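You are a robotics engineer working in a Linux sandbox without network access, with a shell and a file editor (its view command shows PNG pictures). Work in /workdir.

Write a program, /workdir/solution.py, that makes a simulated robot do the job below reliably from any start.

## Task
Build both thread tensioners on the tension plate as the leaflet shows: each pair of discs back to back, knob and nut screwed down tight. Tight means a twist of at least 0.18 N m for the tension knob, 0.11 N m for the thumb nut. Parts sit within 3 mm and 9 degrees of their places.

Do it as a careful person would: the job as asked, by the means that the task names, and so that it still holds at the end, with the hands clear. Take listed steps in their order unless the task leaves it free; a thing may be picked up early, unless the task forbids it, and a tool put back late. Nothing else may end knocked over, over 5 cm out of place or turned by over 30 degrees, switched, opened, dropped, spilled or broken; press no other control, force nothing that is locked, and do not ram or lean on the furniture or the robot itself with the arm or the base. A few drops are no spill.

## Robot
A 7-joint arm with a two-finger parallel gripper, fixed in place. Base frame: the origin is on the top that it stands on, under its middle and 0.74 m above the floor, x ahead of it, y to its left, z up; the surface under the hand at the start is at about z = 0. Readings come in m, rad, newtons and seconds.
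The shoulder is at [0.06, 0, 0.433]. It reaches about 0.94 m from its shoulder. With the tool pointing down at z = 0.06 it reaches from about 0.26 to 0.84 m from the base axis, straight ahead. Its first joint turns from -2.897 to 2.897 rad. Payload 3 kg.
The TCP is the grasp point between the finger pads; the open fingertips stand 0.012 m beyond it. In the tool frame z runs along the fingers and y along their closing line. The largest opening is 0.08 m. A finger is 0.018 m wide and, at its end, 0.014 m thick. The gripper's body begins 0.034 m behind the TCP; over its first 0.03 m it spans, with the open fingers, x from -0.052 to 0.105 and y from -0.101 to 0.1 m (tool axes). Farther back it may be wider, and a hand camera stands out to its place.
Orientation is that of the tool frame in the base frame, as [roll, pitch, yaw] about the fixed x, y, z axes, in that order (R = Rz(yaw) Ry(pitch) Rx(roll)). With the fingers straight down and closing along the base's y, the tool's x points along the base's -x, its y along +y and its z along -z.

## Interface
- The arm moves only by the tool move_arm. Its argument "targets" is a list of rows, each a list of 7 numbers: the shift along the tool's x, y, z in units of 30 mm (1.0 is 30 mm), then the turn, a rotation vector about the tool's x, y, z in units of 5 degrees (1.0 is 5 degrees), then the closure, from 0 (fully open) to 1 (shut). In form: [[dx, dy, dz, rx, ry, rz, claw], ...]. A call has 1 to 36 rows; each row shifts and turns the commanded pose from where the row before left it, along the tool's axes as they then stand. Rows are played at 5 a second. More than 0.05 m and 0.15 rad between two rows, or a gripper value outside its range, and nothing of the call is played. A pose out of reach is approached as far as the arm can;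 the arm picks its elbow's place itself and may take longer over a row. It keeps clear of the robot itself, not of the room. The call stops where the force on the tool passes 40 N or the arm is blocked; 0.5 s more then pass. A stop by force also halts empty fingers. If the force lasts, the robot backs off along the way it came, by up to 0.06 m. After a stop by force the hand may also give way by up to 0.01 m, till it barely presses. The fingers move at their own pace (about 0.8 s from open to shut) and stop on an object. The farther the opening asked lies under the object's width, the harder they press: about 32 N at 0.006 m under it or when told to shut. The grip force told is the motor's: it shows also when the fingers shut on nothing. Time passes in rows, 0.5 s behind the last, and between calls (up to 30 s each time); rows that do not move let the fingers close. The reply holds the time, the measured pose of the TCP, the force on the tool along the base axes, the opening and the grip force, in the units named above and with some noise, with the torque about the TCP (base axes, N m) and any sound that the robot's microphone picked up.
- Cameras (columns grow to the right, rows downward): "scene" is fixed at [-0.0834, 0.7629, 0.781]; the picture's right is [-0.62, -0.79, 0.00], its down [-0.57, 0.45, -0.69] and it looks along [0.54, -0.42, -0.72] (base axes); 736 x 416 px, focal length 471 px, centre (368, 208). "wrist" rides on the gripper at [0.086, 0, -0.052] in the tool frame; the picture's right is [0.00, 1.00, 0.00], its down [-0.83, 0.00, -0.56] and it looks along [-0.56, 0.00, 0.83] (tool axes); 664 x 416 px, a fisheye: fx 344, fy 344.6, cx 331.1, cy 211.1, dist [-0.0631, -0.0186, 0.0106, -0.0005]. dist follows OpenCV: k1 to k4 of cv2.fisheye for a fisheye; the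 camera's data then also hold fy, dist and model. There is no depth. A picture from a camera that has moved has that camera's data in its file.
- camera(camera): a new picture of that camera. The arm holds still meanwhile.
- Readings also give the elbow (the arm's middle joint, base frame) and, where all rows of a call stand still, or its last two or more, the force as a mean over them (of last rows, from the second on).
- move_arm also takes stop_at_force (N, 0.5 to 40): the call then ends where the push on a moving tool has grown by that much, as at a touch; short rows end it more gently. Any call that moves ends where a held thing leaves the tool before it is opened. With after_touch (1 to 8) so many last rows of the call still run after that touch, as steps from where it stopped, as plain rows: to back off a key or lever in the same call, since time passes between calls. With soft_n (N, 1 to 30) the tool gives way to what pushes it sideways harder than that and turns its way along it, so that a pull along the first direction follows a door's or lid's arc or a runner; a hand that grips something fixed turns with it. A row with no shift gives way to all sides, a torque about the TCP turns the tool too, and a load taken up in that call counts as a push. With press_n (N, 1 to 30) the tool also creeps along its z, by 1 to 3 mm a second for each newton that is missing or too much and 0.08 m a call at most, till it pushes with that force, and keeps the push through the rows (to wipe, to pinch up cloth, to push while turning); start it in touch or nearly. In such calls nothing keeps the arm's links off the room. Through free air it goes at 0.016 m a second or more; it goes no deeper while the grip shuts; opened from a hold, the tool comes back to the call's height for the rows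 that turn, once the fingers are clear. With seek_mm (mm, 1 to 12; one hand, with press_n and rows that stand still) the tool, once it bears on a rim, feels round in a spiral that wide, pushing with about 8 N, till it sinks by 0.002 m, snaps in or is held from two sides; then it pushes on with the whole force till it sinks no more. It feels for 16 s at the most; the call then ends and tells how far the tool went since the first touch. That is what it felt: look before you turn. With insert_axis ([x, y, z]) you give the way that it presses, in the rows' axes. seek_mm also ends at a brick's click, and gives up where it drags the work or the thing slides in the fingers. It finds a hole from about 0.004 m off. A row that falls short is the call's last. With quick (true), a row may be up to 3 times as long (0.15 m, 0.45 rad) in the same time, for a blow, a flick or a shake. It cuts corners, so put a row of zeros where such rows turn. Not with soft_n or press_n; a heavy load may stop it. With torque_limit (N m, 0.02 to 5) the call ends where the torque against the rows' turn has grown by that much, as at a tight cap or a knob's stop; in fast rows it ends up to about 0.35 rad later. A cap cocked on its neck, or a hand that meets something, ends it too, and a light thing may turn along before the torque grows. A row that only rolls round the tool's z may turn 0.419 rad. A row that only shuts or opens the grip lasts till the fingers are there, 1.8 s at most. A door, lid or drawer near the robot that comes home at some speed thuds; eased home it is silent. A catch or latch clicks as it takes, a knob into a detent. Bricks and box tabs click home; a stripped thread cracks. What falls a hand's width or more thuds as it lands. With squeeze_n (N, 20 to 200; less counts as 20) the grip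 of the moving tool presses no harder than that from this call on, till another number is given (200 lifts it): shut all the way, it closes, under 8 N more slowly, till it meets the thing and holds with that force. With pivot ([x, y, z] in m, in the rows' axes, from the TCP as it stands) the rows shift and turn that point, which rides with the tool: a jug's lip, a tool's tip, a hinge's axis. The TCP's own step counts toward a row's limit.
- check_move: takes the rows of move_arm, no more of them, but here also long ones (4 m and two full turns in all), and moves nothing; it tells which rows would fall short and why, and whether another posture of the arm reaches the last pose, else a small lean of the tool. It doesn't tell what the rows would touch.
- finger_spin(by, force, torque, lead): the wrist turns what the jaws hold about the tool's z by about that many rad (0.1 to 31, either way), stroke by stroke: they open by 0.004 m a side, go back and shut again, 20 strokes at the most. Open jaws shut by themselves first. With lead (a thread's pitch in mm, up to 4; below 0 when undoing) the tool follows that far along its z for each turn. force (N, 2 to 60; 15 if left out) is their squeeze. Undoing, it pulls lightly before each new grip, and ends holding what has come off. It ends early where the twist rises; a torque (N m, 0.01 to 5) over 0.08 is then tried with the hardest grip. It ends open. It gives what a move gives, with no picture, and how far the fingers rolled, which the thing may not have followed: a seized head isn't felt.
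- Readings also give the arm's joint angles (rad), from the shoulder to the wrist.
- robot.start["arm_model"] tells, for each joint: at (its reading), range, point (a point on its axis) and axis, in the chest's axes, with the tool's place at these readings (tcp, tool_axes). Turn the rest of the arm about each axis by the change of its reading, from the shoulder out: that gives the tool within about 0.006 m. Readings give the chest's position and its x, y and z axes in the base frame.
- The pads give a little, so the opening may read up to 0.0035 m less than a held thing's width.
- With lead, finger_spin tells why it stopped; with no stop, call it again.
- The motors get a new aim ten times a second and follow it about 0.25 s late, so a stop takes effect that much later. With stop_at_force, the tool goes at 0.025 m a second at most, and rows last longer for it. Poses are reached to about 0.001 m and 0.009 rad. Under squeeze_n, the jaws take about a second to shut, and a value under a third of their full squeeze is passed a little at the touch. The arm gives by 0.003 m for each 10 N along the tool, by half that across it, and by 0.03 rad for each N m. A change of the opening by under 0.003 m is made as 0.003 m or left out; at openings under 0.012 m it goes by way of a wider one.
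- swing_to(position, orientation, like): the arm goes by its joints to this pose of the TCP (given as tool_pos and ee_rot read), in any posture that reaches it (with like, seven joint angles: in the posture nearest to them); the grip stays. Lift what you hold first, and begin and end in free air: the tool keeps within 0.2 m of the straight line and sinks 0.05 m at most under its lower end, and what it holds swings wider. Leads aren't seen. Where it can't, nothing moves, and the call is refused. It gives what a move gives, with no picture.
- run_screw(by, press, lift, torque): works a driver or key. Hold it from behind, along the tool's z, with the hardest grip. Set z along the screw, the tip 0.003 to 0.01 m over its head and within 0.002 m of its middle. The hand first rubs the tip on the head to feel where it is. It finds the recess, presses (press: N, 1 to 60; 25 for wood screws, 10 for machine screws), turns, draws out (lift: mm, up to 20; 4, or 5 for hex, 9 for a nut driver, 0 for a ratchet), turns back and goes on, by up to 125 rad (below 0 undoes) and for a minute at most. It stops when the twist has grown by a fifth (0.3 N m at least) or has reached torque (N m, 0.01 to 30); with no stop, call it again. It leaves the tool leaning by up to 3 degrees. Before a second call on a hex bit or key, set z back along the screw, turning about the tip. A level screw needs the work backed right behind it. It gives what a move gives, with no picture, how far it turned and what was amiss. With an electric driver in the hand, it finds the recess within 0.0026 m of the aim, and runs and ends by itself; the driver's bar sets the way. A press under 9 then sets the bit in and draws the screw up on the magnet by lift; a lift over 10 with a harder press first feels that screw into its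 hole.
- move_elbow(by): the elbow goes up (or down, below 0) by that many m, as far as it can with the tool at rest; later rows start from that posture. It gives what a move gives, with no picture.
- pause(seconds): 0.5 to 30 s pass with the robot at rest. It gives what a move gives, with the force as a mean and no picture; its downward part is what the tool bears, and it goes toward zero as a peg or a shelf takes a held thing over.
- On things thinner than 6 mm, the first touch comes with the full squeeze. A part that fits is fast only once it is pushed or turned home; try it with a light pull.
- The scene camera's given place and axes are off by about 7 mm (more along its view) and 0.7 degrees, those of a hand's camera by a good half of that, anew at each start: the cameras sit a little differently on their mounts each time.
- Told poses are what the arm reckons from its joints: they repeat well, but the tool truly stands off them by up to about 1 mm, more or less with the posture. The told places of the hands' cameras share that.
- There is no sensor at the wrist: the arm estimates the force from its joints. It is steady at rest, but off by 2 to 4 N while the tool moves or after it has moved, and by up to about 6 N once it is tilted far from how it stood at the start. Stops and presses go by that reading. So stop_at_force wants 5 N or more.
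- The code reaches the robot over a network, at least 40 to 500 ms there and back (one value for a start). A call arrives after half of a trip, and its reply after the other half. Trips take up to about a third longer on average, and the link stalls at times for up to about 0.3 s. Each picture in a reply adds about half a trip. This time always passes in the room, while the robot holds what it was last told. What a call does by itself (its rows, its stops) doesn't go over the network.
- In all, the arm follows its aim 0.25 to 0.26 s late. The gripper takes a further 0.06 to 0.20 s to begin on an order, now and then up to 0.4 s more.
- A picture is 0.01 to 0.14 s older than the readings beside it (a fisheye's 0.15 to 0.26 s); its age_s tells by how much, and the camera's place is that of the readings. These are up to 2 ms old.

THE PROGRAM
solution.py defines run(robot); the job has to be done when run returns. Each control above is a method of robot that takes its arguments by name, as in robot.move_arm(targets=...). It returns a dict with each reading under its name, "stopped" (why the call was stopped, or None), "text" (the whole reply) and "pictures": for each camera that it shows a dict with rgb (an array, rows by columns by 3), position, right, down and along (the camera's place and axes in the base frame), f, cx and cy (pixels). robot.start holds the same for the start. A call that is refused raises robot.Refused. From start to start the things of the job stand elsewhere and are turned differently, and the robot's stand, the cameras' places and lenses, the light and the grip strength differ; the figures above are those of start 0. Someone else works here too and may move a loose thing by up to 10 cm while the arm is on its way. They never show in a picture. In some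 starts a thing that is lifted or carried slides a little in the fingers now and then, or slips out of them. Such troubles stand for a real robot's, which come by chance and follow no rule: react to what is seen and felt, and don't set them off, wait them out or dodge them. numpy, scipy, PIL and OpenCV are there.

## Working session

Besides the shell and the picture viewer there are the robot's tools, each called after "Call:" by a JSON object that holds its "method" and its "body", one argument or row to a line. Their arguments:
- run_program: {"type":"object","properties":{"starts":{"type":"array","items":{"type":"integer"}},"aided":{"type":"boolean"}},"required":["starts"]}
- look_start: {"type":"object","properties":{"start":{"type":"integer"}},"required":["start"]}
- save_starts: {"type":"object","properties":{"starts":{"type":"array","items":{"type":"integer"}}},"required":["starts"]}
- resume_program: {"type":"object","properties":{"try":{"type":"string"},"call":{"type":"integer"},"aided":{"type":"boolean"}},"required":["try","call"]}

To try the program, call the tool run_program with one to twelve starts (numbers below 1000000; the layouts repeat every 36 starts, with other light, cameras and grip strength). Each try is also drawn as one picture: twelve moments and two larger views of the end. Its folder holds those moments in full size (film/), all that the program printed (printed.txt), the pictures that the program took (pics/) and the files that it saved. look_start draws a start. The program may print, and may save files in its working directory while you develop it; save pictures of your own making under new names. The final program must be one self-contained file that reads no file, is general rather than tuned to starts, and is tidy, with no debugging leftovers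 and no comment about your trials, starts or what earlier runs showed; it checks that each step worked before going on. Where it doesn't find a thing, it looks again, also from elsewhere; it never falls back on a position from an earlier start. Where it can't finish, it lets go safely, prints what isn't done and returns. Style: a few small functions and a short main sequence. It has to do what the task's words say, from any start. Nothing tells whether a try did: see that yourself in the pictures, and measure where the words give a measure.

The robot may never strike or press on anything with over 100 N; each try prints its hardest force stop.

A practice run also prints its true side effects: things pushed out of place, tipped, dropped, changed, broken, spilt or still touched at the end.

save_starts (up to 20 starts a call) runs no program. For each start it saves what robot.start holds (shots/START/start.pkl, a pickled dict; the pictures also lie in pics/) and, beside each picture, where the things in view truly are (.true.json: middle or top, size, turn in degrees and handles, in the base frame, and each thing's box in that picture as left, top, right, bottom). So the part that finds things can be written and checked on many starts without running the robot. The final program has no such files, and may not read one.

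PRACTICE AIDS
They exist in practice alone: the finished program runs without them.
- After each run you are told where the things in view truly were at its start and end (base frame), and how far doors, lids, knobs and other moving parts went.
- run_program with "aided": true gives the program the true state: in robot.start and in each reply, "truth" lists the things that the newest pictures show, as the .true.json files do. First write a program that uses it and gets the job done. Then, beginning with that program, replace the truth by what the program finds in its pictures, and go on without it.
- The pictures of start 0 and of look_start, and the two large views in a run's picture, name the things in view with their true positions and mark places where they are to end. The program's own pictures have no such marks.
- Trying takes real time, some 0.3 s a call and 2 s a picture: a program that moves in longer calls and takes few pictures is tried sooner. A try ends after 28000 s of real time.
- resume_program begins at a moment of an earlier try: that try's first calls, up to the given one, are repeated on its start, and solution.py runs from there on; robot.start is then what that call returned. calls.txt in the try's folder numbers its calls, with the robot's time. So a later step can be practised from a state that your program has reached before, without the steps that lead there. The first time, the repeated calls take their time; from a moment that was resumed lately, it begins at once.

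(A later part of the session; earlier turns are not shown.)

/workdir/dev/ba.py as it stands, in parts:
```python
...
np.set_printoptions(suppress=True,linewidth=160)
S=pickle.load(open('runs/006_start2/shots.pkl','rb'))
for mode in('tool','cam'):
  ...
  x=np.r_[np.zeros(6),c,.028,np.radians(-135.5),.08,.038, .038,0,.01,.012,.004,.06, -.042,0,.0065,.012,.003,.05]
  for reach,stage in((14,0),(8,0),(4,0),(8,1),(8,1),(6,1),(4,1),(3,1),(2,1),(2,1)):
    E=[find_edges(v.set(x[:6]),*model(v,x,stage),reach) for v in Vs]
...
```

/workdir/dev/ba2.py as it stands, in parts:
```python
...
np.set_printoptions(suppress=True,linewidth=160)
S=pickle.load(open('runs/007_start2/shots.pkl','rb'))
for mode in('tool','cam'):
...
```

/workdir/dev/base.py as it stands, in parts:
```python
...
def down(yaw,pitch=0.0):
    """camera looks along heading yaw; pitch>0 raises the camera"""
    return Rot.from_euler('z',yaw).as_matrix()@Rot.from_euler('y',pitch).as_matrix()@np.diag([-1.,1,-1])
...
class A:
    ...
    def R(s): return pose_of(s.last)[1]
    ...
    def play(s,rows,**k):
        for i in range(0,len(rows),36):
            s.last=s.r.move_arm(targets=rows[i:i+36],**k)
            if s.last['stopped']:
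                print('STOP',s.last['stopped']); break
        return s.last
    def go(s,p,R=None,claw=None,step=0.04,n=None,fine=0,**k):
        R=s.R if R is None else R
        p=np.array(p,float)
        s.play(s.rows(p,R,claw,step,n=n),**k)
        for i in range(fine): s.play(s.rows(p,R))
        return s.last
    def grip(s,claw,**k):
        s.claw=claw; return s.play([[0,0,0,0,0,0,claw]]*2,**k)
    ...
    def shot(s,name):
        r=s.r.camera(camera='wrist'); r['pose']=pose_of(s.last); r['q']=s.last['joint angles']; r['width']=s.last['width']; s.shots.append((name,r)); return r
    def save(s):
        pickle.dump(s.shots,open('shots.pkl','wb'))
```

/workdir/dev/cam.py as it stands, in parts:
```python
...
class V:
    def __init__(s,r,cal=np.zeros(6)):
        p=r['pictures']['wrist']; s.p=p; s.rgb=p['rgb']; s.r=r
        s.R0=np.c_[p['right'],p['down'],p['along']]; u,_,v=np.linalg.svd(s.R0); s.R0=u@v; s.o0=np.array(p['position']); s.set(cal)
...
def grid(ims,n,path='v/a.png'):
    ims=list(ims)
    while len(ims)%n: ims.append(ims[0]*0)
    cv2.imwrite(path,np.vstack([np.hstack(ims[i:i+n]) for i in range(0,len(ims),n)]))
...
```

Call:
{"method": "run_program", "body": {
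  "starts": [2]
}}

```text
start 2: the program ran to its end; ended at 194 s after 149 calls; force stops 0; side effects: none; picture: runs/007_start2/film.png
truly, at the start (base frame, m): felt washer middle [0.372, -0.058, 0.021], turned -138.0 degrees; large tension disc middle [0.475, 0.034, 0.017], turned -138.0 degrees; large tension disc middle [0.693, 0.302, 0.021], turned -145.0 degrees; pressure collar middle [0.377, 0.04, 0.023], turned -138.0 degrees; large coil spring middle [0.697, 0.515, 0.008], turned -108.0 degrees; scale ring middle [0.446, -0.055, 0.006], turned -98.0 degrees; small tension disc middle [0.789, 0.285, 0.017], turned -145.0 degrees; small tension disc middle [0.428, 0.086, 0.021], turned -138.0 degrees; small coil spring middle [0.544, 0.402, 0.012], turned 140.0 degrees; tension knob middle [0.315, 0.129, 0.011], turned -39.0 degrees; thumb nut middle [0.433, 0.362, 0.009], turned 58.0 degrees; leaflet middle [0.649, -0.075, 0.133], turned -129.0 degrees; peg board middle [0.4, 0.014, 0.012], turned -138.0 degrees
truly, at the end (base frame, m): large tension disc middle [0.475, 0.034, 0.017], turned -138.0 degrees; large tension disc middle [0.693, 0.302, 0.021], turned -145.0 degrees; pressure collar middle [0.377, 0.04, 0.023], turned -138.0 degrees; large coil spring middle [0.697, 0.515, 0.008], turned -108.0 degrees; scale ring middle [0.446, -0.055, 0.006], turned -98.0 degrees; small tension disc middle [0.789, 0.285, 0.017], turned -145.0 degrees; small tension disc middle [0.428, 0.086, 0.021], turned -138.0 degrees; small coil spring middle [0.544, 0.402, 0.012], turned 140.0 degrees; tension knob middle [0.315, 0.129, 0.011], turned -39.0 degrees; thumb nut middle [0.433, 0.362, 0.009], turned 58.0 degrees; peg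 board middle [0.4, 0.014, 0.012], turned -138.0 degrees; peg board middle [0.769, 0.314, 0.012], turned -145.0 degrees; leaflet middle [0.649, -0.075, 0.133], turned -129.0 degrees
direct mean [ 0.29 -0.75 -0.18 -1.59  0.   -1.49 -0.02 -0.04 -0.08] sd [0.29 0.2  0.22 0.   0.   0.3  0.17 0.17 0.21]
slow mean [ 0.4  -0.56  0.23 -1.59  0.   -0.59 -0.04 -0.05 -0.06] sd [0.35 0.52 0.54 0.   0.   0.   0.05 0.1  0.08]
dither mean [ 0.89 -0.5   0.57 -1.59  0.   -1.09 -0.02  0.    0.  ] sd [0.23 0.17 0.24 0.   0.   0.5  0.04 0.   0.04]
dither_rot mean [ 1.54 -1.01  0.65 -0.15 -1.2   1.81  0.    0.01 -0.  ] sd [0.34 0.35 0.13 0.87 1.25 0.92 0.   0.03 0.04]
down mean [ 1.74 -1.51  0.4   1.6  -3.    2.41  0.01 -0.04  0.11] sd [0.25 0.25 0.21 0.   0.   0.   0.09 0.05 0.12]
```

```bash
cd /workdir && sed -e 's/006_start2/007_start2/; s/n in(.plate.,.post.)/True/' -e '/^grid/d' -e 's/x=np.r_\[np.zeros(6),c,.*/x=np.load("v\/x.npy")/; s/((14,0),(8,0),(4,0),(8,1),(8,1),(6,1),/((6,1),/; s/np.save(.v.x.npy/np.save("v\/x2.npy"+'"'"'/' dev/ba.py > dev/ba2.py; python3 dev/ba2.py
```

```text
tool 0.26387287076568994 0.48935915832043514 [    2.67    12.14   -17.71    -1.28     5.56   -17.93   537.9    205.17    43.93 -2341.02    83.86    37.54    34.48     0.05    10.07    12.5      2.8
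    62.77   -44.5      0.08     7.06    12.17     2.81    44.59]
[-0.39  0.17 -0.07][-0.07  0.06  0.17][-0.05  0.15  0.25][-0.    0.23  0.08][ 0.38 -0.01  0.07][ 0.05 -0.06 -0.  ][-0.39 -0.26 -0.3 ][-0.01 -0.06 -0.08][-0.09 -0.03  0.34][ 0.02  0.01 -0.11][-0.31 -0.17  0.28][ 0.23 -0.08 -0.  ][-0.26  0.04 -0.01][-0.01  0.16 -0.06][-0.12 -0.09 -0.05][ 0.03 -0.02 -0.03][ 0.06 -0.13  0.08][0.05 0.06 0.09][ 0.14 -0.05  0.04][ 0.14  0.04 -0.08][-0.4  -0.2  -0.33][-0.21  0.07 -0.19][ 0.12 -0.19 -0.09][-0.04 -0.05  0.19][ 0.07 -0.09  0.07]
cam 0.2294077814169067 0.4715826912013419 [    3.29    14.82   -21.56    -1.36     0.87   -12.42   537.93   204.5     48.77 -2347.44    83.79    37.5     34.46     0.06    10.06    12.53     2.78
    62.78   -44.47     0.11     7.06    12.08     2.82    44.52]
[-0.52  0.02 -0.33][-0.14 -0.09 -0.03][-0.09 -0.05  0.1 ][ 0.11  0.09 -0.03][ 0.26 -0.    0.13][ 0.12 -0.02  0.17][-0.52 -0.35 -0.17][ 0.01 -0.14  0.12][-0.04 -0.01  0.04][-0.09 -0.03  0.15][0.19 0.07 0.05][0.12 0.06 0.08][ 0.07  0.05 -0.06][-0.01  0.07 -0.06][-0.07  0.06 -0.26][-0.04  0.1  -0.04][-0.18  0.01  0.01][0.05 0.1  0.12][ 0.16 -0.25 -0.04][-0.2  -0.06 -0.03][-0.37 -0.09 -0.18][-0.03  0.27 -0.35][-0.04 -0.1  -0.04][-0.03 -0.06  0.13][0.05 0.05 0.12]
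```

```bash
cd /workdir && cat >> dev/base.py <<'E'
    def shift(s,d,n=1,hold=0,**k):
        return s.play([[*map(float,s.R.T@np.array(d)/n/.03),0,0,0,s.claw]]*n+[[0,0,0,0,0,0,s.claw]]*hold,**k)
    def fine(s,p,tol=.00025):
        for i in range(4):
            e=np.array(p)-s.p
            if np.linalg.norm(e[:2])<tol and abs(e[2])<.0007: break
            s.shift(e)
        return np.array(p)-s.p
E
cat dev/base.py > solution.py; cat >> solution.py <<'E'
def run(robot):
    np.set_printoptions(suppress=True,linewidth=160,precision=4)
    a=A(robot); T=robot.start['truth']
    C=np.array([.5378,.2052]); ex=np.array([np.cos(-2.3537),np.sin(-2.3537)])
    M=C+.035*ex; PR=C-.045*ex; R=down(.4)
    a.go([0.5,0.15,0.3],R,claw=1)
    for n,xy,z in(('table',(.47,.27),.02),('sheet',C-.005*ex,.042),('main',M,.102),('pre',PR,.086)):
        a.go([*xy,.12],R);a.go([*xy,z],R); f0=a.shift([0,0,0],hold=2)['force']
        a.shift([0,0,-.02],20,stop_at_force=6); r=a.shift([0,0,0],hold=2); print(n,a.p,np.array(r['force'])-f0)
        a.go([*xy,.12],R)
    def find(n,tilt=0): return np.array([t for t in T if t['name']==n and t['tilt']==tilt][0]['centre'])
    for n,tilt,w,h in(('felt washer',0,.02,.005),('large tension disc',180,.036,.006)):
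        c=find(n,tilt)
        a.go([*c[:2],.12],R,claw=1-(w+.02)/.08); a.go(c+[0,0,.03],R); a.shift([0,0,0],hold=1); a.shot('pre '+n)
        a.go(c+[0,0,.003],R); a.fine(c+[0,0,.003]); print('at',a.p-c); r=a.grip(1); print(n,r['width'],r['grasp_force'],r['force'],a.p-c)
        a.shift([0,0,.1],4); a.go([*M,.12],R); a.go([*M,.1],R);  a.shift([0,0,0],hold=1); a.shot('held '+n)
        z=.0835+.003+h/2+.003-(.004 if tilt else 0)
        for dx,dy in((0,0),(0,.5),(0,-.5),(0,1),(0,-1),(0,1.5),(0,-1.5),(1,0),(-1,0),(0,2),(0,-2),(2,0),(-2,0),(0,0)):
            p=np.array([*M,z])+R@[dx*1e-3,dy*1e-3,0]; e=a.fine(p); f0=a.last['force']
            r=a.shift([0,0,-.007],4,hold=2); print(dx,dy,(R.T@(a.p-[*M,z-.007])*1e3).round(1),(R.T@(np.array(r['force'])-f0)).round(1),r['width'])
            a.shift([0,0,.007],2)
        a.shift([0,0,0],hold=1); a.shot('after '+n)
        r=a.shift([0,0,-.03],10,stop_at_force=8); print(r['text'][:300])
        a.grip(1-(w+.012)/.08); a.shift([0,0,.05],3,hold=1); a.shot('left '+n); a.shift([0,0,.02])
    a.save()
E
```

```text
(no output)
```

Call:
{"method": "run_program", "body": {
  "starts": [2],
  "aided": true
}}

```text
start 2: the program crashed; ended at 44 s after 31 calls; force stops 14, the hardest at 57 N; side effects: none; picture: runs/008_start2/film.png
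truly, at the start (base frame, m): felt washer middle [0.372, -0.058, 0.021], turned -138.0 degrees; large tension disc middle [0.475, 0.034, 0.017], turned -138.0 degrees; large tension disc middle [0.693, 0.302, 0.021], turned -145.0 degrees; pressure collar middle [0.377, 0.04, 0.023], turned -138.0 degrees; large coil spring middle [0.697, 0.515, 0.008], turned -108.0 degrees; scale ring middle [0.446, -0.055, 0.006], turned -98.0 degrees; small tension disc middle [0.789, 0.285, 0.017], turned -145.0 degrees; small tension disc middle [0.428, 0.086, 0.021], turned -138.0 degrees; small coil spring middle [0.544, 0.402, 0.012], turned 140.0 degrees; tension knob middle [0.315, 0.129, 0.011], turned -39.0 degrees; thumb nut middle [0.433, 0.362, 0.009], turned 58.0 degrees; leaflet middle [0.649, -0.075, 0.133], turned -129.0 degrees; peg board middle [0.4, 0.014, 0.012], turned -138.0 degrees
truly, at the end (base frame, m): large tension disc middle [0.693, 0.302, 0.021], turned -145.0 degrees; large coil spring middle [0.697, 0.515, 0.008], turned -108.0 degrees; small tension disc middle [0.789, 0.285, 0.017], turned -145.0 degrees; small coil spring middle [0.544, 0.402, 0.012], turned 140.0 degrees; thumb nut middle [0.433, 0.362, 0.009], turned 58.0 degrees; peg board middle [0.4, 0.014, 0.012], turned -138.0 degrees; peg board middle [0.769, 0.314, 0.012], turned -145.0 degrees; leaflet middle [0.649, -0.075, 0.133], turned -129.0 degrees
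t
main [0.4633 0.2724 0.0128] [ 0.9 -3.8  2.2]
STOP stopped in row 2: the force on the tool passed its limit at 40 N (the readings are from after the stop); the commanded pose is now the measured one
STOP stopped in row 2: the force on the tool passed its limit at 40 N (the readings are from after the stop); the commanded pose is now the measured one
STOP stopped in row 3: the force on the tool passed its limit at 57 N (the readings are from after the stop); the commanded pose is now the measured one
STOP stopped in row 17: the force on the tool changed by as much as was asked; the commanded pose now lies on the row's line, as far along as the tool got
pre [0.4699 0.2755 0.0131] [ 2.6 -2.6  0.7]
STOP stopped in row 2: the force on the tool passed its limit at 40 N (the readings are from after the stop); the commanded pose is now the measured one
STOP stopped in row 2: the force on the tool passed its limit at 40 N (the readings are from after the stop); the commanded pose is now the measured one
STOP stopped in row 2: the force on the tool passed its limit at 40 N (the readings are from after the stop); the commanded pose is now the measured one
STOP stopped in row 2: the force on the tool passed its limit at 40 N (the readings are from after the stop); the commanded pose is now the measured one
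Traceback (most recent call last):
  File "solution.py", line 68, in run
    a.go(c+[0,0,.003],R); a.fine(c+[0,0,.003]); print('at',a.p-c); r=a.grip(1); print(n,r['width'],r['grasp_force'],r['force'],a.p-c)
                          ~~~~~~^^^^^^^^^^^^^^
  File "solution.py", line 52, in fine
    s.shift(e)
    ~~~~~~~^^^
  File "solution.py", line 47, in shift
    return s.play([[*map(float,s.R.T@np.array(d)/n/.03),0,0,0,s.claw]]*n+[[0,0,0,0,0,0,s.claw]]*hold,**k)
           ~~~~~~^^^^^^^^^^^^^^^^^^^^^^^^^^^^^^^^^^^^^^^^^^^^^^^^^^^^^^^^^^^^^^^^^^^^^^^^^^^^^^^^^^^^^^^^
  File "solution.py", line 28, in play
    s.last=s.r.move_arm(targets=rows[i:i+36],**k)
           ~~~~~~~~~~~~^^^^^^^^^^^^^^^^^^^^^^^^^^
Refused: row 1 steps farther than a row can; nothing moved
```

```bash
cd /workdir && head -12 runs/008_start2/printed.txt; cat > dev/show.py <<'E'
import sys
from cam import *
S=pickle.load(open(sys.argv[1]+'/shots.pkl','rb'))
sel=eval('S'+sys.argv[2]) if len(sys.argv)>2 else S
ims=[]
for n,r in sel:
    im=(255*(r['pictures']['wrist']['rgb'][:,:,::-1]/255.)**.7).astype(np.uint8)[176:416,231:431][::-1,::-1]
    im=cv2.resize(im,None,fx=1.5,fy=1.5,interpolation=cv2.INTER_CUBIC); cv2.putText(im,n,(3,15),0,.5,(0,255,255),1); ims.append(im)
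grid(ims,min(6,len(ims)) if len(ims)!=8 else 4)
E
python3 dev/show.py runs/008_start2
```

```text
STOP stopped in row 3: the force on the tool passed its limit at 48 N (the readings are from after the stop); the commanded pose is now the measured one
STOP stopped in row 13: the force on the tool changed by as much as was asked; the commanded pose now lies on the row's line, as far along as the tool got
table [0.4679 0.2742 0.0129] [-0.9 -2.3  0.3]
STOP stopped in row 2: the force on the tool passed its limit at 40 N (the readings are from after the stop); the commanded pose is now the measured one
STOP stopped in row 2: the force on the tool passed its limit at 40 N (the readings are from after the stop); the commanded pose is now the measured one
STOP stopped in row 2: the force on the tool passed its limit at 45 N (the readings are from after the stop); the commanded pose is now the measured one
sheet [0.4668 0.2741 0.0167] [ 0.7 -0.8  0.2]
STOP stopped in row 2: the force on the tool passed its limit at 40 N (the readings are from after the stop); the commanded pose is now the measured one
STOP stopped in row 2: the force on the tool passed its limit at 40 N (the readings are from after the stop); the commanded pose is now the measured one
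STOP stopped in row 2: the force on the tool passed its limit at 40 N (the readings are from after the stop); the commanded pose is now the measured one
STOP stopped in row 20: the force on the tool changed by as much as was asked; the commanded pose now lies on the row's line, as far along as the tool got
main [0.4633 0.2724 0.0128] [ 0.9 -3.8  2.2]Traceback (most recent call last):
  File "/workdir/dev/show.py", line 3, in <module>
    S=pickle.load(open(sys.argv[1]+'/shots.pkl','rb'))
                  ~~~~^^^^^^^^^^^^^^^^^^^^^^^^^^^^^^^
FileNotFoundError: [Errno 2] No such file or directory: 'runs/008_start2/shots.pkl'
```

View /workdir/v/a.png

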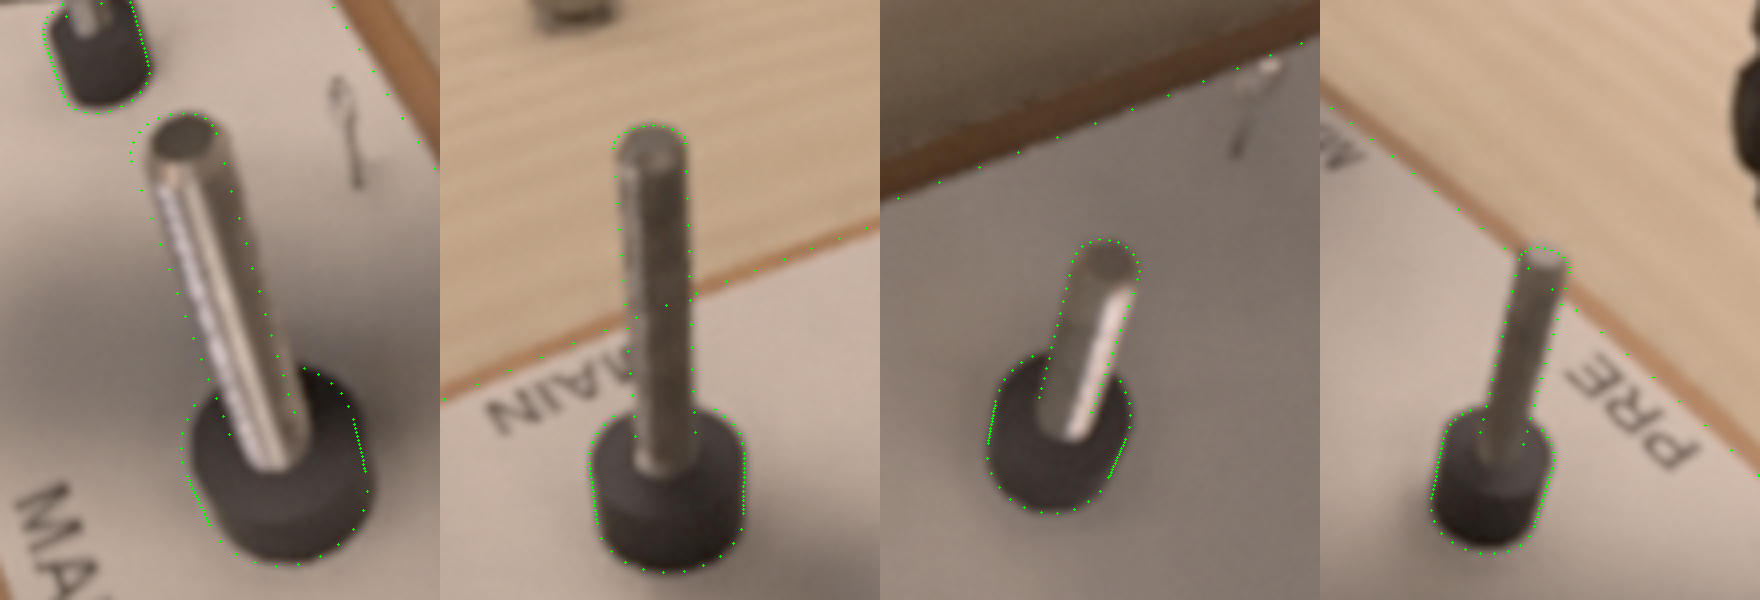

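```bash
cd /workdir && sed -i "s/(('table',(.47,.27),.02),('sheet',C-.005\*ex,.042),/(('table',(.36,.27),.02),/" solution.py
```

```text
(no output)
```

Call:
{"method": "run_program", "body": {
  "starts": [2],
  "aided": true
}}

```text
start 2: the program ran to its end; ended at 217 s after 212 calls; force stops 1, the hardest at 40 N; side effects: none; picture: runs/009_start2/film.png
truly, at the start (base frame, m): felt washer middle [0.372, -0.058, 0.021], turned -138.0 degrees; large tension disc middle [0.475, 0.034, 0.017], turned -138.0 degrees; large tension disc middle [0.693, 0.302, 0.021], turned -145.0 degrees; pressure collar middle [0.377, 0.04, 0.023], turned -138.0 degrees; large coil spring middle [0.697, 0.515, 0.008], turned -108.0 degrees; scale ring middle [0.446, -0.055, 0.006], turned -98.0 degrees; small tension disc middle [0.789, 0.285, 0.017], turned -145.0 degrees; small tension disc middle [0.428, 0.086, 0.021], turned -138.0 degrees; small coil spring middle [0.544, 0.402, 0.012], turned 140.0 degrees; tension knob middle [0.315, 0.129, 0.011], turned -39.0 degrees; thumb nut middle [0.433, 0.362, 0.009], turned 58.0 degrees; leaflet middle [0.649, -0.075, 0.133], turned -129.0 degrees; peg board middle [0.4, 0.014, 0.012], turned -138.0 degrees
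truly, at the end (base frame, m): large tension disc middle [0.513, 0.181, 0.044], turned -140.0 degrees; large tension disc middle [0.693, 0.302, 0.021], turned -145.0 degrees; pressure collar middle [0.377, 0.04, 0.023], turned -138.0 degrees; large coil spring middle [0.697, 0.515, 0.008], turned -108.0 degrees; scale ring middle [0.446, -0.055, 0.006], turned -98.0 degrees; small tension disc middle [0.789, 0.285, 0.017], turned -145.0 degrees; small tension disc middle [0.428, 0.086, 0.021], turned -138.0 degrees; small coil spring middle [0.544, 0.402, 0.012], turned 140.0 degrees; tension knob middle [0.315, 0.129, 0.011], turned -39.0 degrees; thumb nut middle [0.433, 0.362, 0.009], turned 58.0 degrees; peg board middle [0.4, 0.014, 0.012], turned -138.0 degrees; leaflet middle [0.649, -0.075, 0.133], turned -129.0 degrees; peg board middle [0.769, 0.314, 0.012], turned -145.0 degrees
line, as far along as the tool got
main [0.5125 0.1809 0.1039] [ 4.6  2.1 -7.3]
STOP stopped in row 3: the force on the tool changed by as much as was asked; the commanded pose now lies on the row's line, as far along as the tool got
pre [0.5696 0.2374 0.0868] [ 0.8  0.6 -2.2]
at [0.0003 0.     0.0024]
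felt washer 0.0199 40.3 [-0.5, -2.3, 1.3] [0.0002 0.     0.0024]
0 0 [-0.2  0.8 -1. ] [-1.1 -0.7 -0.8] 0.0199
0 0.5 [-0.2 -0.6 -0.4] [ 1.7 -1.1  0.1] 0.0199
0 -0.5 [ 0.  -0.3 -0.7] [-1.6 -0.4 -1.4] 0.0199
0 1 [-0.3  0.7 -0.7] [ 1.1 -1.1 -0.3] 0.0197
0 -1 [-0.1 -0.8 -1.1] [-0.8 -1.1 -0.1] 0.0199
0 1.5 [-0.2  1.  -1.6] [ 1.6 -3.6 -3.4] 0.0197
0 -1.5 [-0.  -0.9 -1.4] [ 2.3  0.9 -1. ] 0.0197
1 0 [ 1.   0.1 -1.1] [-0.1 -1.6 -1.6] 0.0197
-1 0 [-1.  -0.3  0. ] [-2.3 -1.3  0.4] 0.0197
0 2 [-0.3  1.  -3.4] [ 2.6 -1.7 -7.1] 0.0197
0 -2 [-0.1 -0.9 -1.6] [-0.3 -0.1 -1.5] 0.0197
2 0 [ 0.8 -0.2 -3.9] [ 1.6  0.5 -7.1] 0.0197
-2 0 [-1.  -0.1 -0.4] [ 1.8  1.6 -1. ] 0.0197
0 0 [-0.6 -0.6 -0.4] [-0.5  2.2  1.4] 0.0197
time_s: 121.8
tool_pos: [0.514, 0.1799, 0.0617]
ee_rot: [3.141, 0.0, -2.742]
force: [0.7, -1.2, 2.3]
moment: [0.34, 0.0, -0.15]
width: 0.0197
grasp_force: 40.3
joint angles: [0.25, 0.656, 0.08, 2.321, -0.281, 0.173, 0.188]
elbow: [0.3078, 0.0698, 0.633]
joints allow a turn about the tool's z of: [2.
STOP stopped in row 1: the force on the tool passed its limit at 40 N (the readings are from after the stop); the commanded pose is now the measured one
at [ 0.     -0.0001  0.0035]
large tension disc 0.034 39.7 [-1.3, 0.0, 4.9] [ 0.0003 -0.0001  0.0035]
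0 0 [ 0.5  0.4 -0.7] [-3.3 -0.3  0.3] 0.034
0 0.5 [0.3 0.4 0.1] [ 1.4 -0.7  0.4] 0.034
0 -0.5 [ 0.5 -0.4 -0.9] [ 1.6  1.2 -3.2] 0.034
0 1 [-0.2  1.2  0.1] [ 0.8 -0.9 -1.1] 0.034
0 -1 [-0.1 -1.  -0.3] [-0.7 -1.3 -0.7] 0.034
0 1.5 [ 0.1  1.  -1.4] [ 0.7 -1.6 -3.2] 0.034
0 -1.5 [-0.1 -0.8 -1. ] [ 0.7 -0.4 -1.3] 0.034
1 0 [ 0.6 -0.4 -0.9] [-1.4 -0.8  0. ] 0.034
-1 0 [-1.4  0.4 -0.9] [-1.3  0.6 -1. ] 0.034
0 2 [-0.2  1.1 -1.3] [ 3.3 -2.7 -2.5] 0.034
0 -2 [ 0.  -0.7  0.1] [-2.2 -0.8 -0.8] 0.034
2 0 [ 1.  -0.3 -2.8] [ 1.9 -0.8 -2.5] 0.0338
-2 0 [-0.8  0.2 -0.2] [-0.5 -0.  -3.5] 0.0338
0 0 [-0.6  0.4 -0.2] [-2.1  0.2 -0.1] 0.0338
time_s: 213.3
tool_pos: [0.5133, 0.1812, 0.0585]
ee_rot: [3.14, -0.005, -2.738]
force: [1.6, 0.7, -1.7]
moment: [0.01, 0.25, 0.16]
width: 0.0338
grasp_force: 40.0
joint angles: [0.258, 0.663, 0.075, 2.316, -0.26, 0.173, 0.169]
elbow: [0.3091, 0.0719, 0.6308]
joints allow a turn about the tool's z of
```

```bash
cd /workdir && head -24 runs/009_start2/printed.txt | cut -c1-90; python3 dev/show.py runs/009_start2
```

```text
STOP stopped in row 10: the force on the tool changed by as much as was asked; the command
table [0.3602 0.2703 0.0126] [-0.7  0.1  0.1]
STOP stopped in row 4: the force on the tool changed by as much as was asked; the commande
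main [0.5125 0.1809 0.1039] [ 4.6  2.1 -7.3]
STOP stopped in row 3: the force on the tool changed by as much as was asked; the commande
pre [0.5696 0.2374 0.0868] [ 0.8  0.6 -2.2]
at [0.0003 0.     0.0024]
felt washer 0.0199 40.3 [-0.5, -2.3, 1.3] [0.0002 0.     0.0024]
0 0 [-0.2  0.8 -1. ] [-1.1 -0.7 -0.8] 0.0199
0 0.5 [-0.2 -0.6 -0.4] [ 1.7 -1.1  0.1] 0.0199
0 -0.5 [ 0.  -0.3 -0.7] [-1.6 -0.4 -1.4] 0.0199
0 1 [-0.3  0.7 -0.7] [ 1.1 -1.1 -0.3] 0.0197
0 -1 [-0.1 -0.8 -1.1] [-0.8 -1.1 -0.1] 0.0199
0 1.5 [-0.2  1.  -1.6] [ 1.6 -3.6 -3.4] 0.0197
0 -1.5 [-0.  -0.9 -1.4] [ 2.3  0.9 -1. ] 0.0197
1 0 [ 1.   0.1 -1.1] [-0.1 -1.6 -1.6] 0.0197
-1 0 [-1.  -0.3  0. ] [-2.3 -1.3  0.4] 0.0197
0 2 [-0.3  1.  -3.4] [ 2.6 -1.7 -7.1] 0.0197
0 -2 [-0.1 -0.9 -1.6] [-0.3 -0.1 -1.5] 0.0197
2 0 [ 0.8 -0.2 -3.9] [ 1.6  0.5 -7.1] 0.0197
-2 0 [-1.  -0.1 -0.4] [ 1.8  1.6 -1. ] 0.0197
0 0 [-0.6 -0.6 -0.4] [-0.5  2.2  1.4] 0.0197
time_s: 121.8
tool_pos: [0.514, 0.1799, 0.0617]
```

View /workdir/v/a.png

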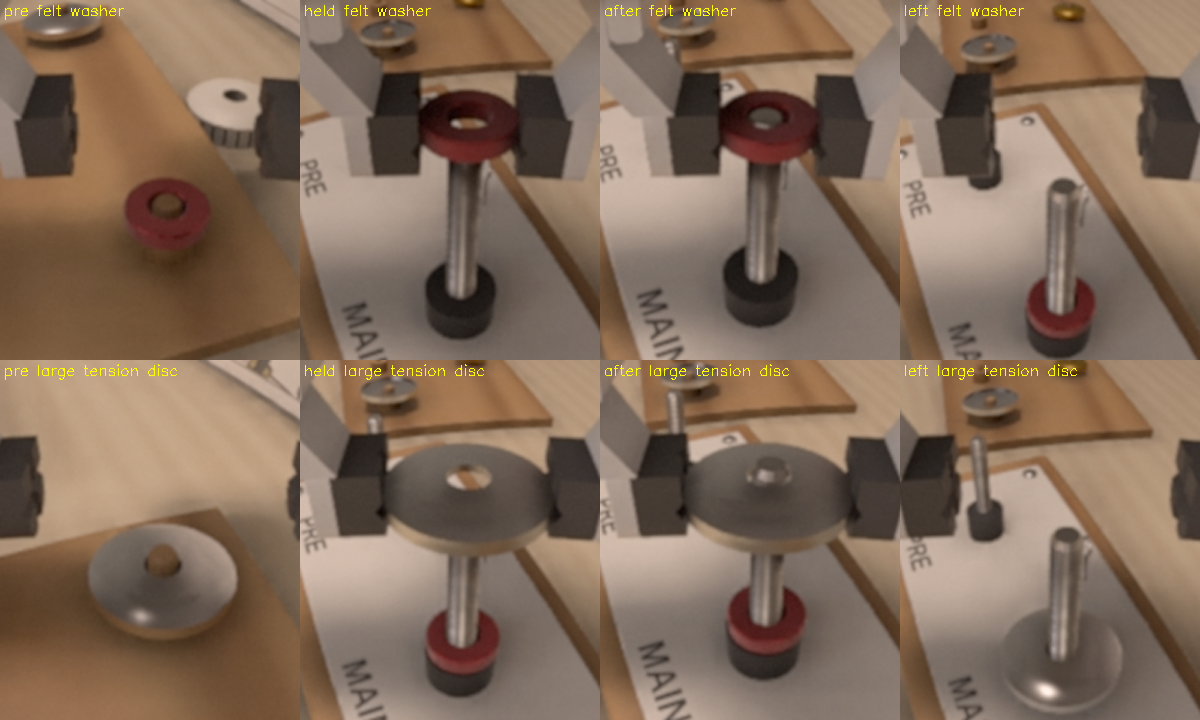

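```bash
cd /workdir && cat dev/base.py > solution.py; cat >> solution.py <<'E'
def brief(r): return ' | '.join(l for l in r['text'].split('\n') if not l.startswith(('chest','joint','elbow')))
def run(robot):
    np.set_printoptions(suppress=True,linewidth=160,precision=4)
    a=A(robot); T=robot.start['truth']
    C=np.array([.5378,.2052]); ex=np.array([np.cos(-2.3537),np.sin(-2.3537)])
    M=np.r_[C+.035*ex,.0915]; PR=np.r_[C-.045*ex,.0745]
    def find(T,n,tilt=0): return np.array([t for t in T if t['name']==n and abs(t['tilt']-tilt)<30][0]['centre'])
    def tr(r,n): print('   truth',[(t['centre'],t['yaw'],t['tilt']) for t in r['truth'] if t['name']==n])
    try:
      for n,tilt,w,h,up,P,seat in(('felt washer',0,.02,.005,.005,M,.052),('large tension disc',180,.036,.006,.005,M,.052),('large tension disc',0,.036,.006,.006,M,.053),('pressure collar',0,.02,.01,.005,M,.052),('large coil spring',0,.014,.015,.008,M,.06),('scale ring',0,.032,.012,.008,M,.075),('tension knob',0,.031,.022,.006,M,None),
        ('small tension disc',180,.026,.006,.007,PR,.04),('small tension disc',0,.026,.006,.006,PR,.045),('small coil spring',0,.011,.024,.008,PR,.046),('thumb nut',0,.025,.018,.006,PR,None)):
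        c=find(T,n,tilt); pit=-.3 if np.hypot(c[0]-.06,c[1])>.8 else -.15 if np.hypot(c[0]-.06,c[1])>.74 else 0
        R=down(-.7 if c[1]<.15 else .6,pit)
        a.go([*c[:2],.14],R,claw=1-(w+.02)/.08); a.go(c+[0,0,.04],R); a.shift([0,0,0],hold=1); r=a.shot('pre '+n)
        c2=find(r['truth'],n,tilt)
        if np.linalg.norm(c2-c)>.002:
            print('MOVED',c2); c=c2
            if np.hypot(c[0]-.06,c[1])>.82:
                a.go([.6,.4,.15],down(.6));a.go([.6,.4,.15],down(2));a.go([.6,.4,.15],down(3.7)); pit=.65; R=down(3.7,pit)
            a.go(c+[0,0,.04],R)
        a.go(c+[0,0,up+.002],R,step=.006); a.fine(c+[0,0,up]); r=a.grip(1); off=a.p-c; print(n,r['width'],r['grasp_force'],r['force'],off)
        a.shift([0,0,.12],4)
        R=down(3.7 if pit>0 else .4,pit)
        a.go([*P[:2],.14],R); p=P+[0,0,h/2+up+.004]; a.go(p,R); a.fine(p); a.shift([0,0,0],hold=1); tr(a.shot('held '+n),n)
        if seat:
            r=a.shift([0,0,seat-P[2]-.004],14,stop_at_force=10); print('  ',brief(r))
            a.grip(1-(w+.012)/.08)
        else:
            r=a.shift([0,0,-.014],14,stop_at_force=7); print('  ',brief(r)); tr(a.shot('on '+n),n)
            for k in range(5):
                a.last=r=robot.finger_spin(by=9,force=15,lead=1.25,torque=.25 if w>.03 else .16); print('  ',brief(r)); tr(a.shot('spun '+n),n)
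                if k==0: print([k for k in r])
                if r['stopped']: break
            a.grip(1-(w+.012)/.08)
        a.go(P+[0,0,.05]); a.shift([0,0,0],hold=1); tr(a.shot('left '+n),n)
    finally: a.save()
E
```

```text
(no output)
```

Call:
{"method": "run_program", "body": {
  "starts": [2],
  "aided": true
}}

```text
start 2: the program ran to its end; ended at 531 s after 266 calls; force stops 0; side effects: none; picture: runs/010_start2/film.png
truly, at the start (base frame, m): felt washer middle [0.372, -0.058, 0.021], turned -138.0 degrees; large tension disc middle [0.475, 0.034, 0.017], turned -138.0 degrees; large tension disc middle [0.693, 0.302, 0.021], turned -145.0 degrees; pressure collar middle [0.377, 0.04, 0.023], turned -138.0 degrees; large coil spring middle [0.697, 0.515, 0.008], turned -108.0 degrees; scale ring middle [0.446, -0.055, 0.006], turned -98.0 degrees; small tension disc middle [0.789, 0.285, 0.017], turned -145.0 degrees; small tension disc middle [0.428, 0.086, 0.021], turned -138.0 degrees; small coil spring middle [0.544, 0.402, 0.012], turned 140.0 degrees; tension knob middle [0.315, 0.129, 0.011], turned -39.0 degrees; thumb nut middle [0.433, 0.362, 0.009], turned 58.0 degrees; leaflet middle [0.649, -0.075, 0.133], turned -129.0 degrees; peg board middle [0.4, 0.014, 0.012], turned -138.0 degrees
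truly, at the end (base frame, m): large tension disc middle [0.512, 0.181, 0.05], turned -157.0 degrees; scale ring middle [0.513, 0.181, 0.08], turned -36.0 degrees; small tension disc middle [0.569, 0.237, 0.039], turned -156.0 degrees; small tension disc middle [0.569, 0.238, 0.045], turned -77.0 degrees; small coil spring middle [0.57, 0.237, 0.056], turned 128.0 degrees; tension knob middle [0.513, 0.18, 0.097], turned 3.0 degrees; thumb nut middle [0.569, 0.237, 0.077], turned 85.0 degrees; peg board middle [0.769, 0.314, 0.012], turned -145.0 degrees; peg board middle [0.399, 0.014, 0.012], turned -138.0 degrees; leaflet middle [0.649, -0.075, 0.133], turned -129.0 degrees
 0.0104 | grasp_force: 40.4
   truth [([0.57, 0.237, 0.056], 128.0, 0)]
thumb nut 0.0235 40.0 [1.5, -1.3, -0.4] [ 0.0004 -0.0005  0.006 ]
   truth [([0.57, 0.238, 0.088], 47.0, 3)]
STOP stopped in row 6: the force on the tool changed by as much as was asked; the commanded pose now lies on the row's line, as far along as the tool got
   time_s: 359.2 | tool_pos: [0.5689, 0.2367, 0.0882] | ee_rot: [-3.14, -0.005, -2.739] | force: [-0.9, -3.3, 1.5] | moment: [0.45, -0.03, -0.13] | width: 0.0233 | grasp_force: 40.3 | stopped in row 6: the force on the tool changed by as much as was asked; the commanded pose now lies on the row's line, as far along as the tool got
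   truth [([0.569, 0.237, 0.083], 48.0, 0)]
   time_s: 398.7 | tool_pos: [0.5697, 0.2371, 0.0864] | ee_rot: [-3.131, -0.002, -2.328] | force: [0.0, -2.0, -0.6] | mean force: [-0.06, -2.0, -0.51] | moment: [0.3, -0.15, 0.12] | width: 0.0377 | grasp_force: 0.0 | fingers rolled: 9.006 | strokes: 5
   truth [([0.569, 0.237, 0.081], -108.0, 0)]
['stopped', 'text', 'time_s', 'tool_pos', 'ee_rot', 'force', 'mean force', 'moment', 'width', 'grasp_force', 'joint angles', 'elbow', 'chest position', 'chest axes', 'fingers rolled', 'strokes', 'truth', 'pictures']
   time_s: 429.3 | tool_pos: [0.5696, 0.2372, 0.0853] | ee_rot: [3.141, 0.005, 1.234] | force: [1.6, -1.7, 1.8] | mean force: [1.64, -1.68, 1.76] | moment: [0.38, 0.08, 0.04] | width: 0.0376 | grasp_force: 0.1 | fingers rolled: 9.006 | strokes: 4
   truth [([0.569, 0.237, 0.08], 97.0, 0)]
   time_s: 467.3 | tool_pos: [0.5696, 0.2369, 0.0835] | ee_rot: [-3.13, 0.003, 1.647] | force: [1.9, 0.0, -0.7] | mean force: [1.9, 0.12, -0.73] | moment: [0.37, 0.06, -0.02] | width: 0.0376 | grasp_force: 0.1 | fingers rolled: 9.006 | strokes: 4
   truth [([0.569, 0.237, 0.078], -60.0, 0)]
   time_s: 505.1 | tool_pos: [0.5697, 0.2372, 0.082] | ee_rot: [-3.133, -0.005, 2.072] | force: [2.7, -2.0, 0.1] | mean force: [2.69, -1.98, 0.19] | moment: [0.39, 0.22, 0.07] | width: 0.0376 | grasp_force: 0.1 | fingers rolled: 9.006 | strokes: 4
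   truth [([0.569, 0.237, 0.077], 145.0, 0)]
   time_s: 527.8 | tool_pos: [0.57, 0.2371, 0.0817] | ee_rot: [3.131, -0.009, -2.159] | force: [-1.2, 0.8, -1.5] | mean force: [-1.21, 1.04, -1.52] | moment: [0.18, -0.2, 0.18] | width: 0.0376 | grasp_force: 0.1 | fingers rolled: 0.96 | strokes: 3 | stopped: the twist at the wrist rose to the torque asked for
   truth [([0.569, 0.237, 0.077], 85.0, 0)]
   truth [([0.569, 0.237, 0.077], 85.0, 0)]
```

```bash
cd /workdir; head -52 runs/010_start2/printed.txt | sed 's/ee_rot[^|]*|//; s/time_s: //; s/tool_pos: //' | cut -c1-420; python3 dev/show.py runs/010_start2 "[6:30]"
```

```text
felt washer 0.0196 40.1 [-1.4, -0.6, 1.8] [-0.0004  0.0004  0.0043]
   truth [([0.514, 0.181, 0.099], -76.0, 0)]
STOP stopped in row 4: the force on the tool changed by as much as was asked; the commanded pose now lies on the row's line, as far along as the tool got
   20.7 | [0.514, 0.1805, 0.0979] |  force: [1.5, -2.3, 0.6] | moment: [0.4, 0.15, 0.03] | width: 0.0196 | grasp_force: 40.1 | stopped in row 4: the force on the tool changed by as much as was asked; the commanded pose now lies on the row's line, as far along as the tool got
   truth [([0.515, 0.181, 0.09], -76.0, 47)]
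large tension disc 0.0345 39.6 [1.0, -0.6, 0.5] [ 0.     -0.0006  0.0051]
   truth [([0.513, 0.181, 0.098], -75.0, 179), ([0.693, 0.302, 0.021], -145.0, 0)]
STOP stopped in row 3: the force on the tool changed by as much as was asked; the commanded pose now lies on the row's line, as far along as the tool got
   45.9 | [0.5138, 0.1804, 0.1021] |  force: [0.5, -1.8, 2.9] | moment: [0.34, 0.06, 0.15] | width: 0.0345 | grasp_force: 39.5 | stopped in row 3: the force on the tool changed by as much as was asked; the commanded pose now lies on the row's line, as far along as the tool got
   truth [([0.512, 0.181, 0.095], -78.0, 146), ([0.693, 0.302, 0.021], -145.0, 0)]
large tension disc 0.0347 40.0 [-1.1, -2.6, 0.1] [0.0002 0.     0.0054]
   truth [([0.51, 0.18, 0.093], -83.0, 178), ([0.512, 0.181, 0.099], -156.0, 3)]
STOP stopped in row 5: the force on the tool changed by as much as was asked; the commanded pose now lies on the row's line, as far along as the tool got
   66.5 | [0.5141, 0.1811, 0.0977] |  force: [0.1, 0.2, 0.6] | moment: [0.34, -0.01, 0.15] | width: 0.0347 | grasp_force: 40.4 | stopped in row 5: the force on the tool changed by as much as was asked; the commanded pose now lies on the row's line, as far along as the tool got
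   truth [([0.512, 0.18, 0.044], -80.0, 180), ([0.512, 0.181, 0.05], -157.0, 0)]
pressure collar 0.0199 39.6 [1.8, -0.4, 0.4] [-0.0005 -0.0002  0.0051]
   truth [([0.513, 0.181, 0.101], -76.0, 0)]
STOP stopped in row 14: the force on the tool changed by as much as was asked; the commanded pose now lies on the row's line, as far along as the tool got
   91.0 | [0.5134, 0.1803, 0.0655] |  force: [0.0, -1.9, 2.0] | moment: [0.25, 0.02, 0.01] | width: 0.0199 | grasp_force: 39.8 | stopped in row 14: the force on the tool changed by as much as was asked; the commanded pose now lies on the row's line, as far along as the tool got
   truth [([0.513, 0.18, 0.054], -77.0, 0)]
large coil spring 0.0133 40.0 [1.4, -0.4, 2.1] [ 0.0007 -0.0007  0.0087]
   truth [([0.513, 0.181, 0.102], -119.0, 0)]
   118.2 | [0.5134, 0.1801, 0.0759] |  force: [0.3, -0.2, -0.1] | moment: [-0.01, -0.01, -0.21] | width: 0.0133 | grasp_force: 40.0
   truth [([0.513, 0.18, 0.066], -119.0, 0)]
scale ring 0.033 39.9 [0.1, -0.2, 0.7] [0.     0.0001 0.0076]
   truth [([0.514, 0.181, 0.102], -36.0, 0)]
   143.4 | [0.5133, 0.1807, 0.0888] |  force: [-1.2, 0.3, 1.5] | moment: [0.16, -0.05, 0.2] | width: 0.033 | grasp_force: 39.7
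   truth [([0.513, 0.181, 0.08], -36.0, 0)]
tension knob 0.0291 39.8 [0.6, -0.2, 0.3] [ 0.0003 -0.0002  0.0059]
   truth [([0.512, 0.18, 0.107], 24.0, 1)]
STOP stopped in row 9: the force on the tool changed by as much as was asked; the commanded pose now lies on the row's line, as far along as the tool got
   169.5 | [0.5128, 0.1802, 0.1067] |  force: [0.2, -2.1, 0.6] | moment: [0.55, -0.15, 0.0] | width: 0.0289 | grasp_force: 40.6 | stopped in row 9: the force on the tool changed by as much as was asked; the commanded pose now lies on the row's line, as far along as the tool got
   truth [([0.513, 0.18, 0.101], 25.0, 0)]
   208.9 | [0.5128, 0.1802, 0.1047] |  force: [1.5, -1.3, 0.6] | mean force: [1.56, -1.26, 0.62] | moment: [0.31, -0.06, 0.1] | width: 0.0454 | grasp_force: 0.0 | fingers rolled: 9.006 | strokes: 5
   truth [([0.513, 0.18, 0.099], -131.0, 0)]
['stopped', 'text', 'time_s', 'tool_pos', 'ee_rot', 'force', 'mean force', 'moment', 'width', 'grasp_force', 'joint angles', 'elbow', 'chest position', 'chest axes', 'fingers rolled', 'strokes', 'truth', 'pictures']
   240.7 | [0.5131, 0.1806, 0.1029] |  force: [0.5, -2.1, 1.2] | mean force: [0.74, -2.09, 1.04] | moment: [0.31, 0.02, -0.05] | width: 0.0454 | grasp_force: 0.1 | fingers rolled: 9.006 | strokes: 4
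   truth [([0.513, 0.18, 0.097], 73.0, 0)]
   264.1 | [0.5135, 0.1807, 0.1036] |  force: [0.5, -2.1, 0.4] | mean force: [0.44, -2.15, 0.42] | moment: [0.39, 0.0, -0.03] | width: 0.0452 | grasp_force: 0.0 | fingers rolled: 1.134 | strokes: 3 | stopped: the twist at the wrist rose to the torque asked for
   truth [([0.513, 0.18, 0.097], 3.0, 0)]
   truth [([0.513, 0.18, 0.097], 3.0, 0)]
small tension disc 0.0248 39.9 [2.1, -0.5, -0.4] [ 0.0002 -0.0002  0.0066]
   truth [([0.569, 0.237, 0.083], -156.0, 179), ([0.428, 0.086, 0.021], -138.0, 0)]
   287.3 | [0.5693, 0.2367, 0.0509] |  force: [1.1, -1.1, -1.2] | moment: [0.32, 0.16, 0.16] | width: 0.0248 | grasp_force: 40.2
   truth [([0.569, 0.237, 0.039], -156.0, 180), ([0.428, 0.086, 0.021], -138.0, 0)]
small tension disc 0.0245 40.1 [0.4, -1.3, -0.6] [ 0.0001 -0.0011  0.0063]
   truth [([0.569, 0.237, 0.039], -156.0, 180), ([0.569, 0.238, 0.081], -76.0, 0)]
   314.4 | [0.5698, 0.2377, 0.0542] |  force: [0.2, -0.3, 0.4] | moment: [0.18, -0.07, 0.01] | width: 0.0245 | grasp_force: 40.0
   truth [([0.569, 0.237, 0.039], -156.0, 180), ([0.569, 0.238, 0.045], -76.0, 0)]
small coil spring 0.0104 39.7 [-0.3, -3.1, 1.7] [-0.0003  0.001   0.0078]
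   truth [([0.569, 0.237, 0.091], 128.0, 0)]
   336.5 | [0.5699, 0.2374, 0.0666] |  force: [-0.4, 1.0, 0.8] | moment: [0.14, 0.07, 0.04] | width: 0.0104 | grasp_force: 40.4
```

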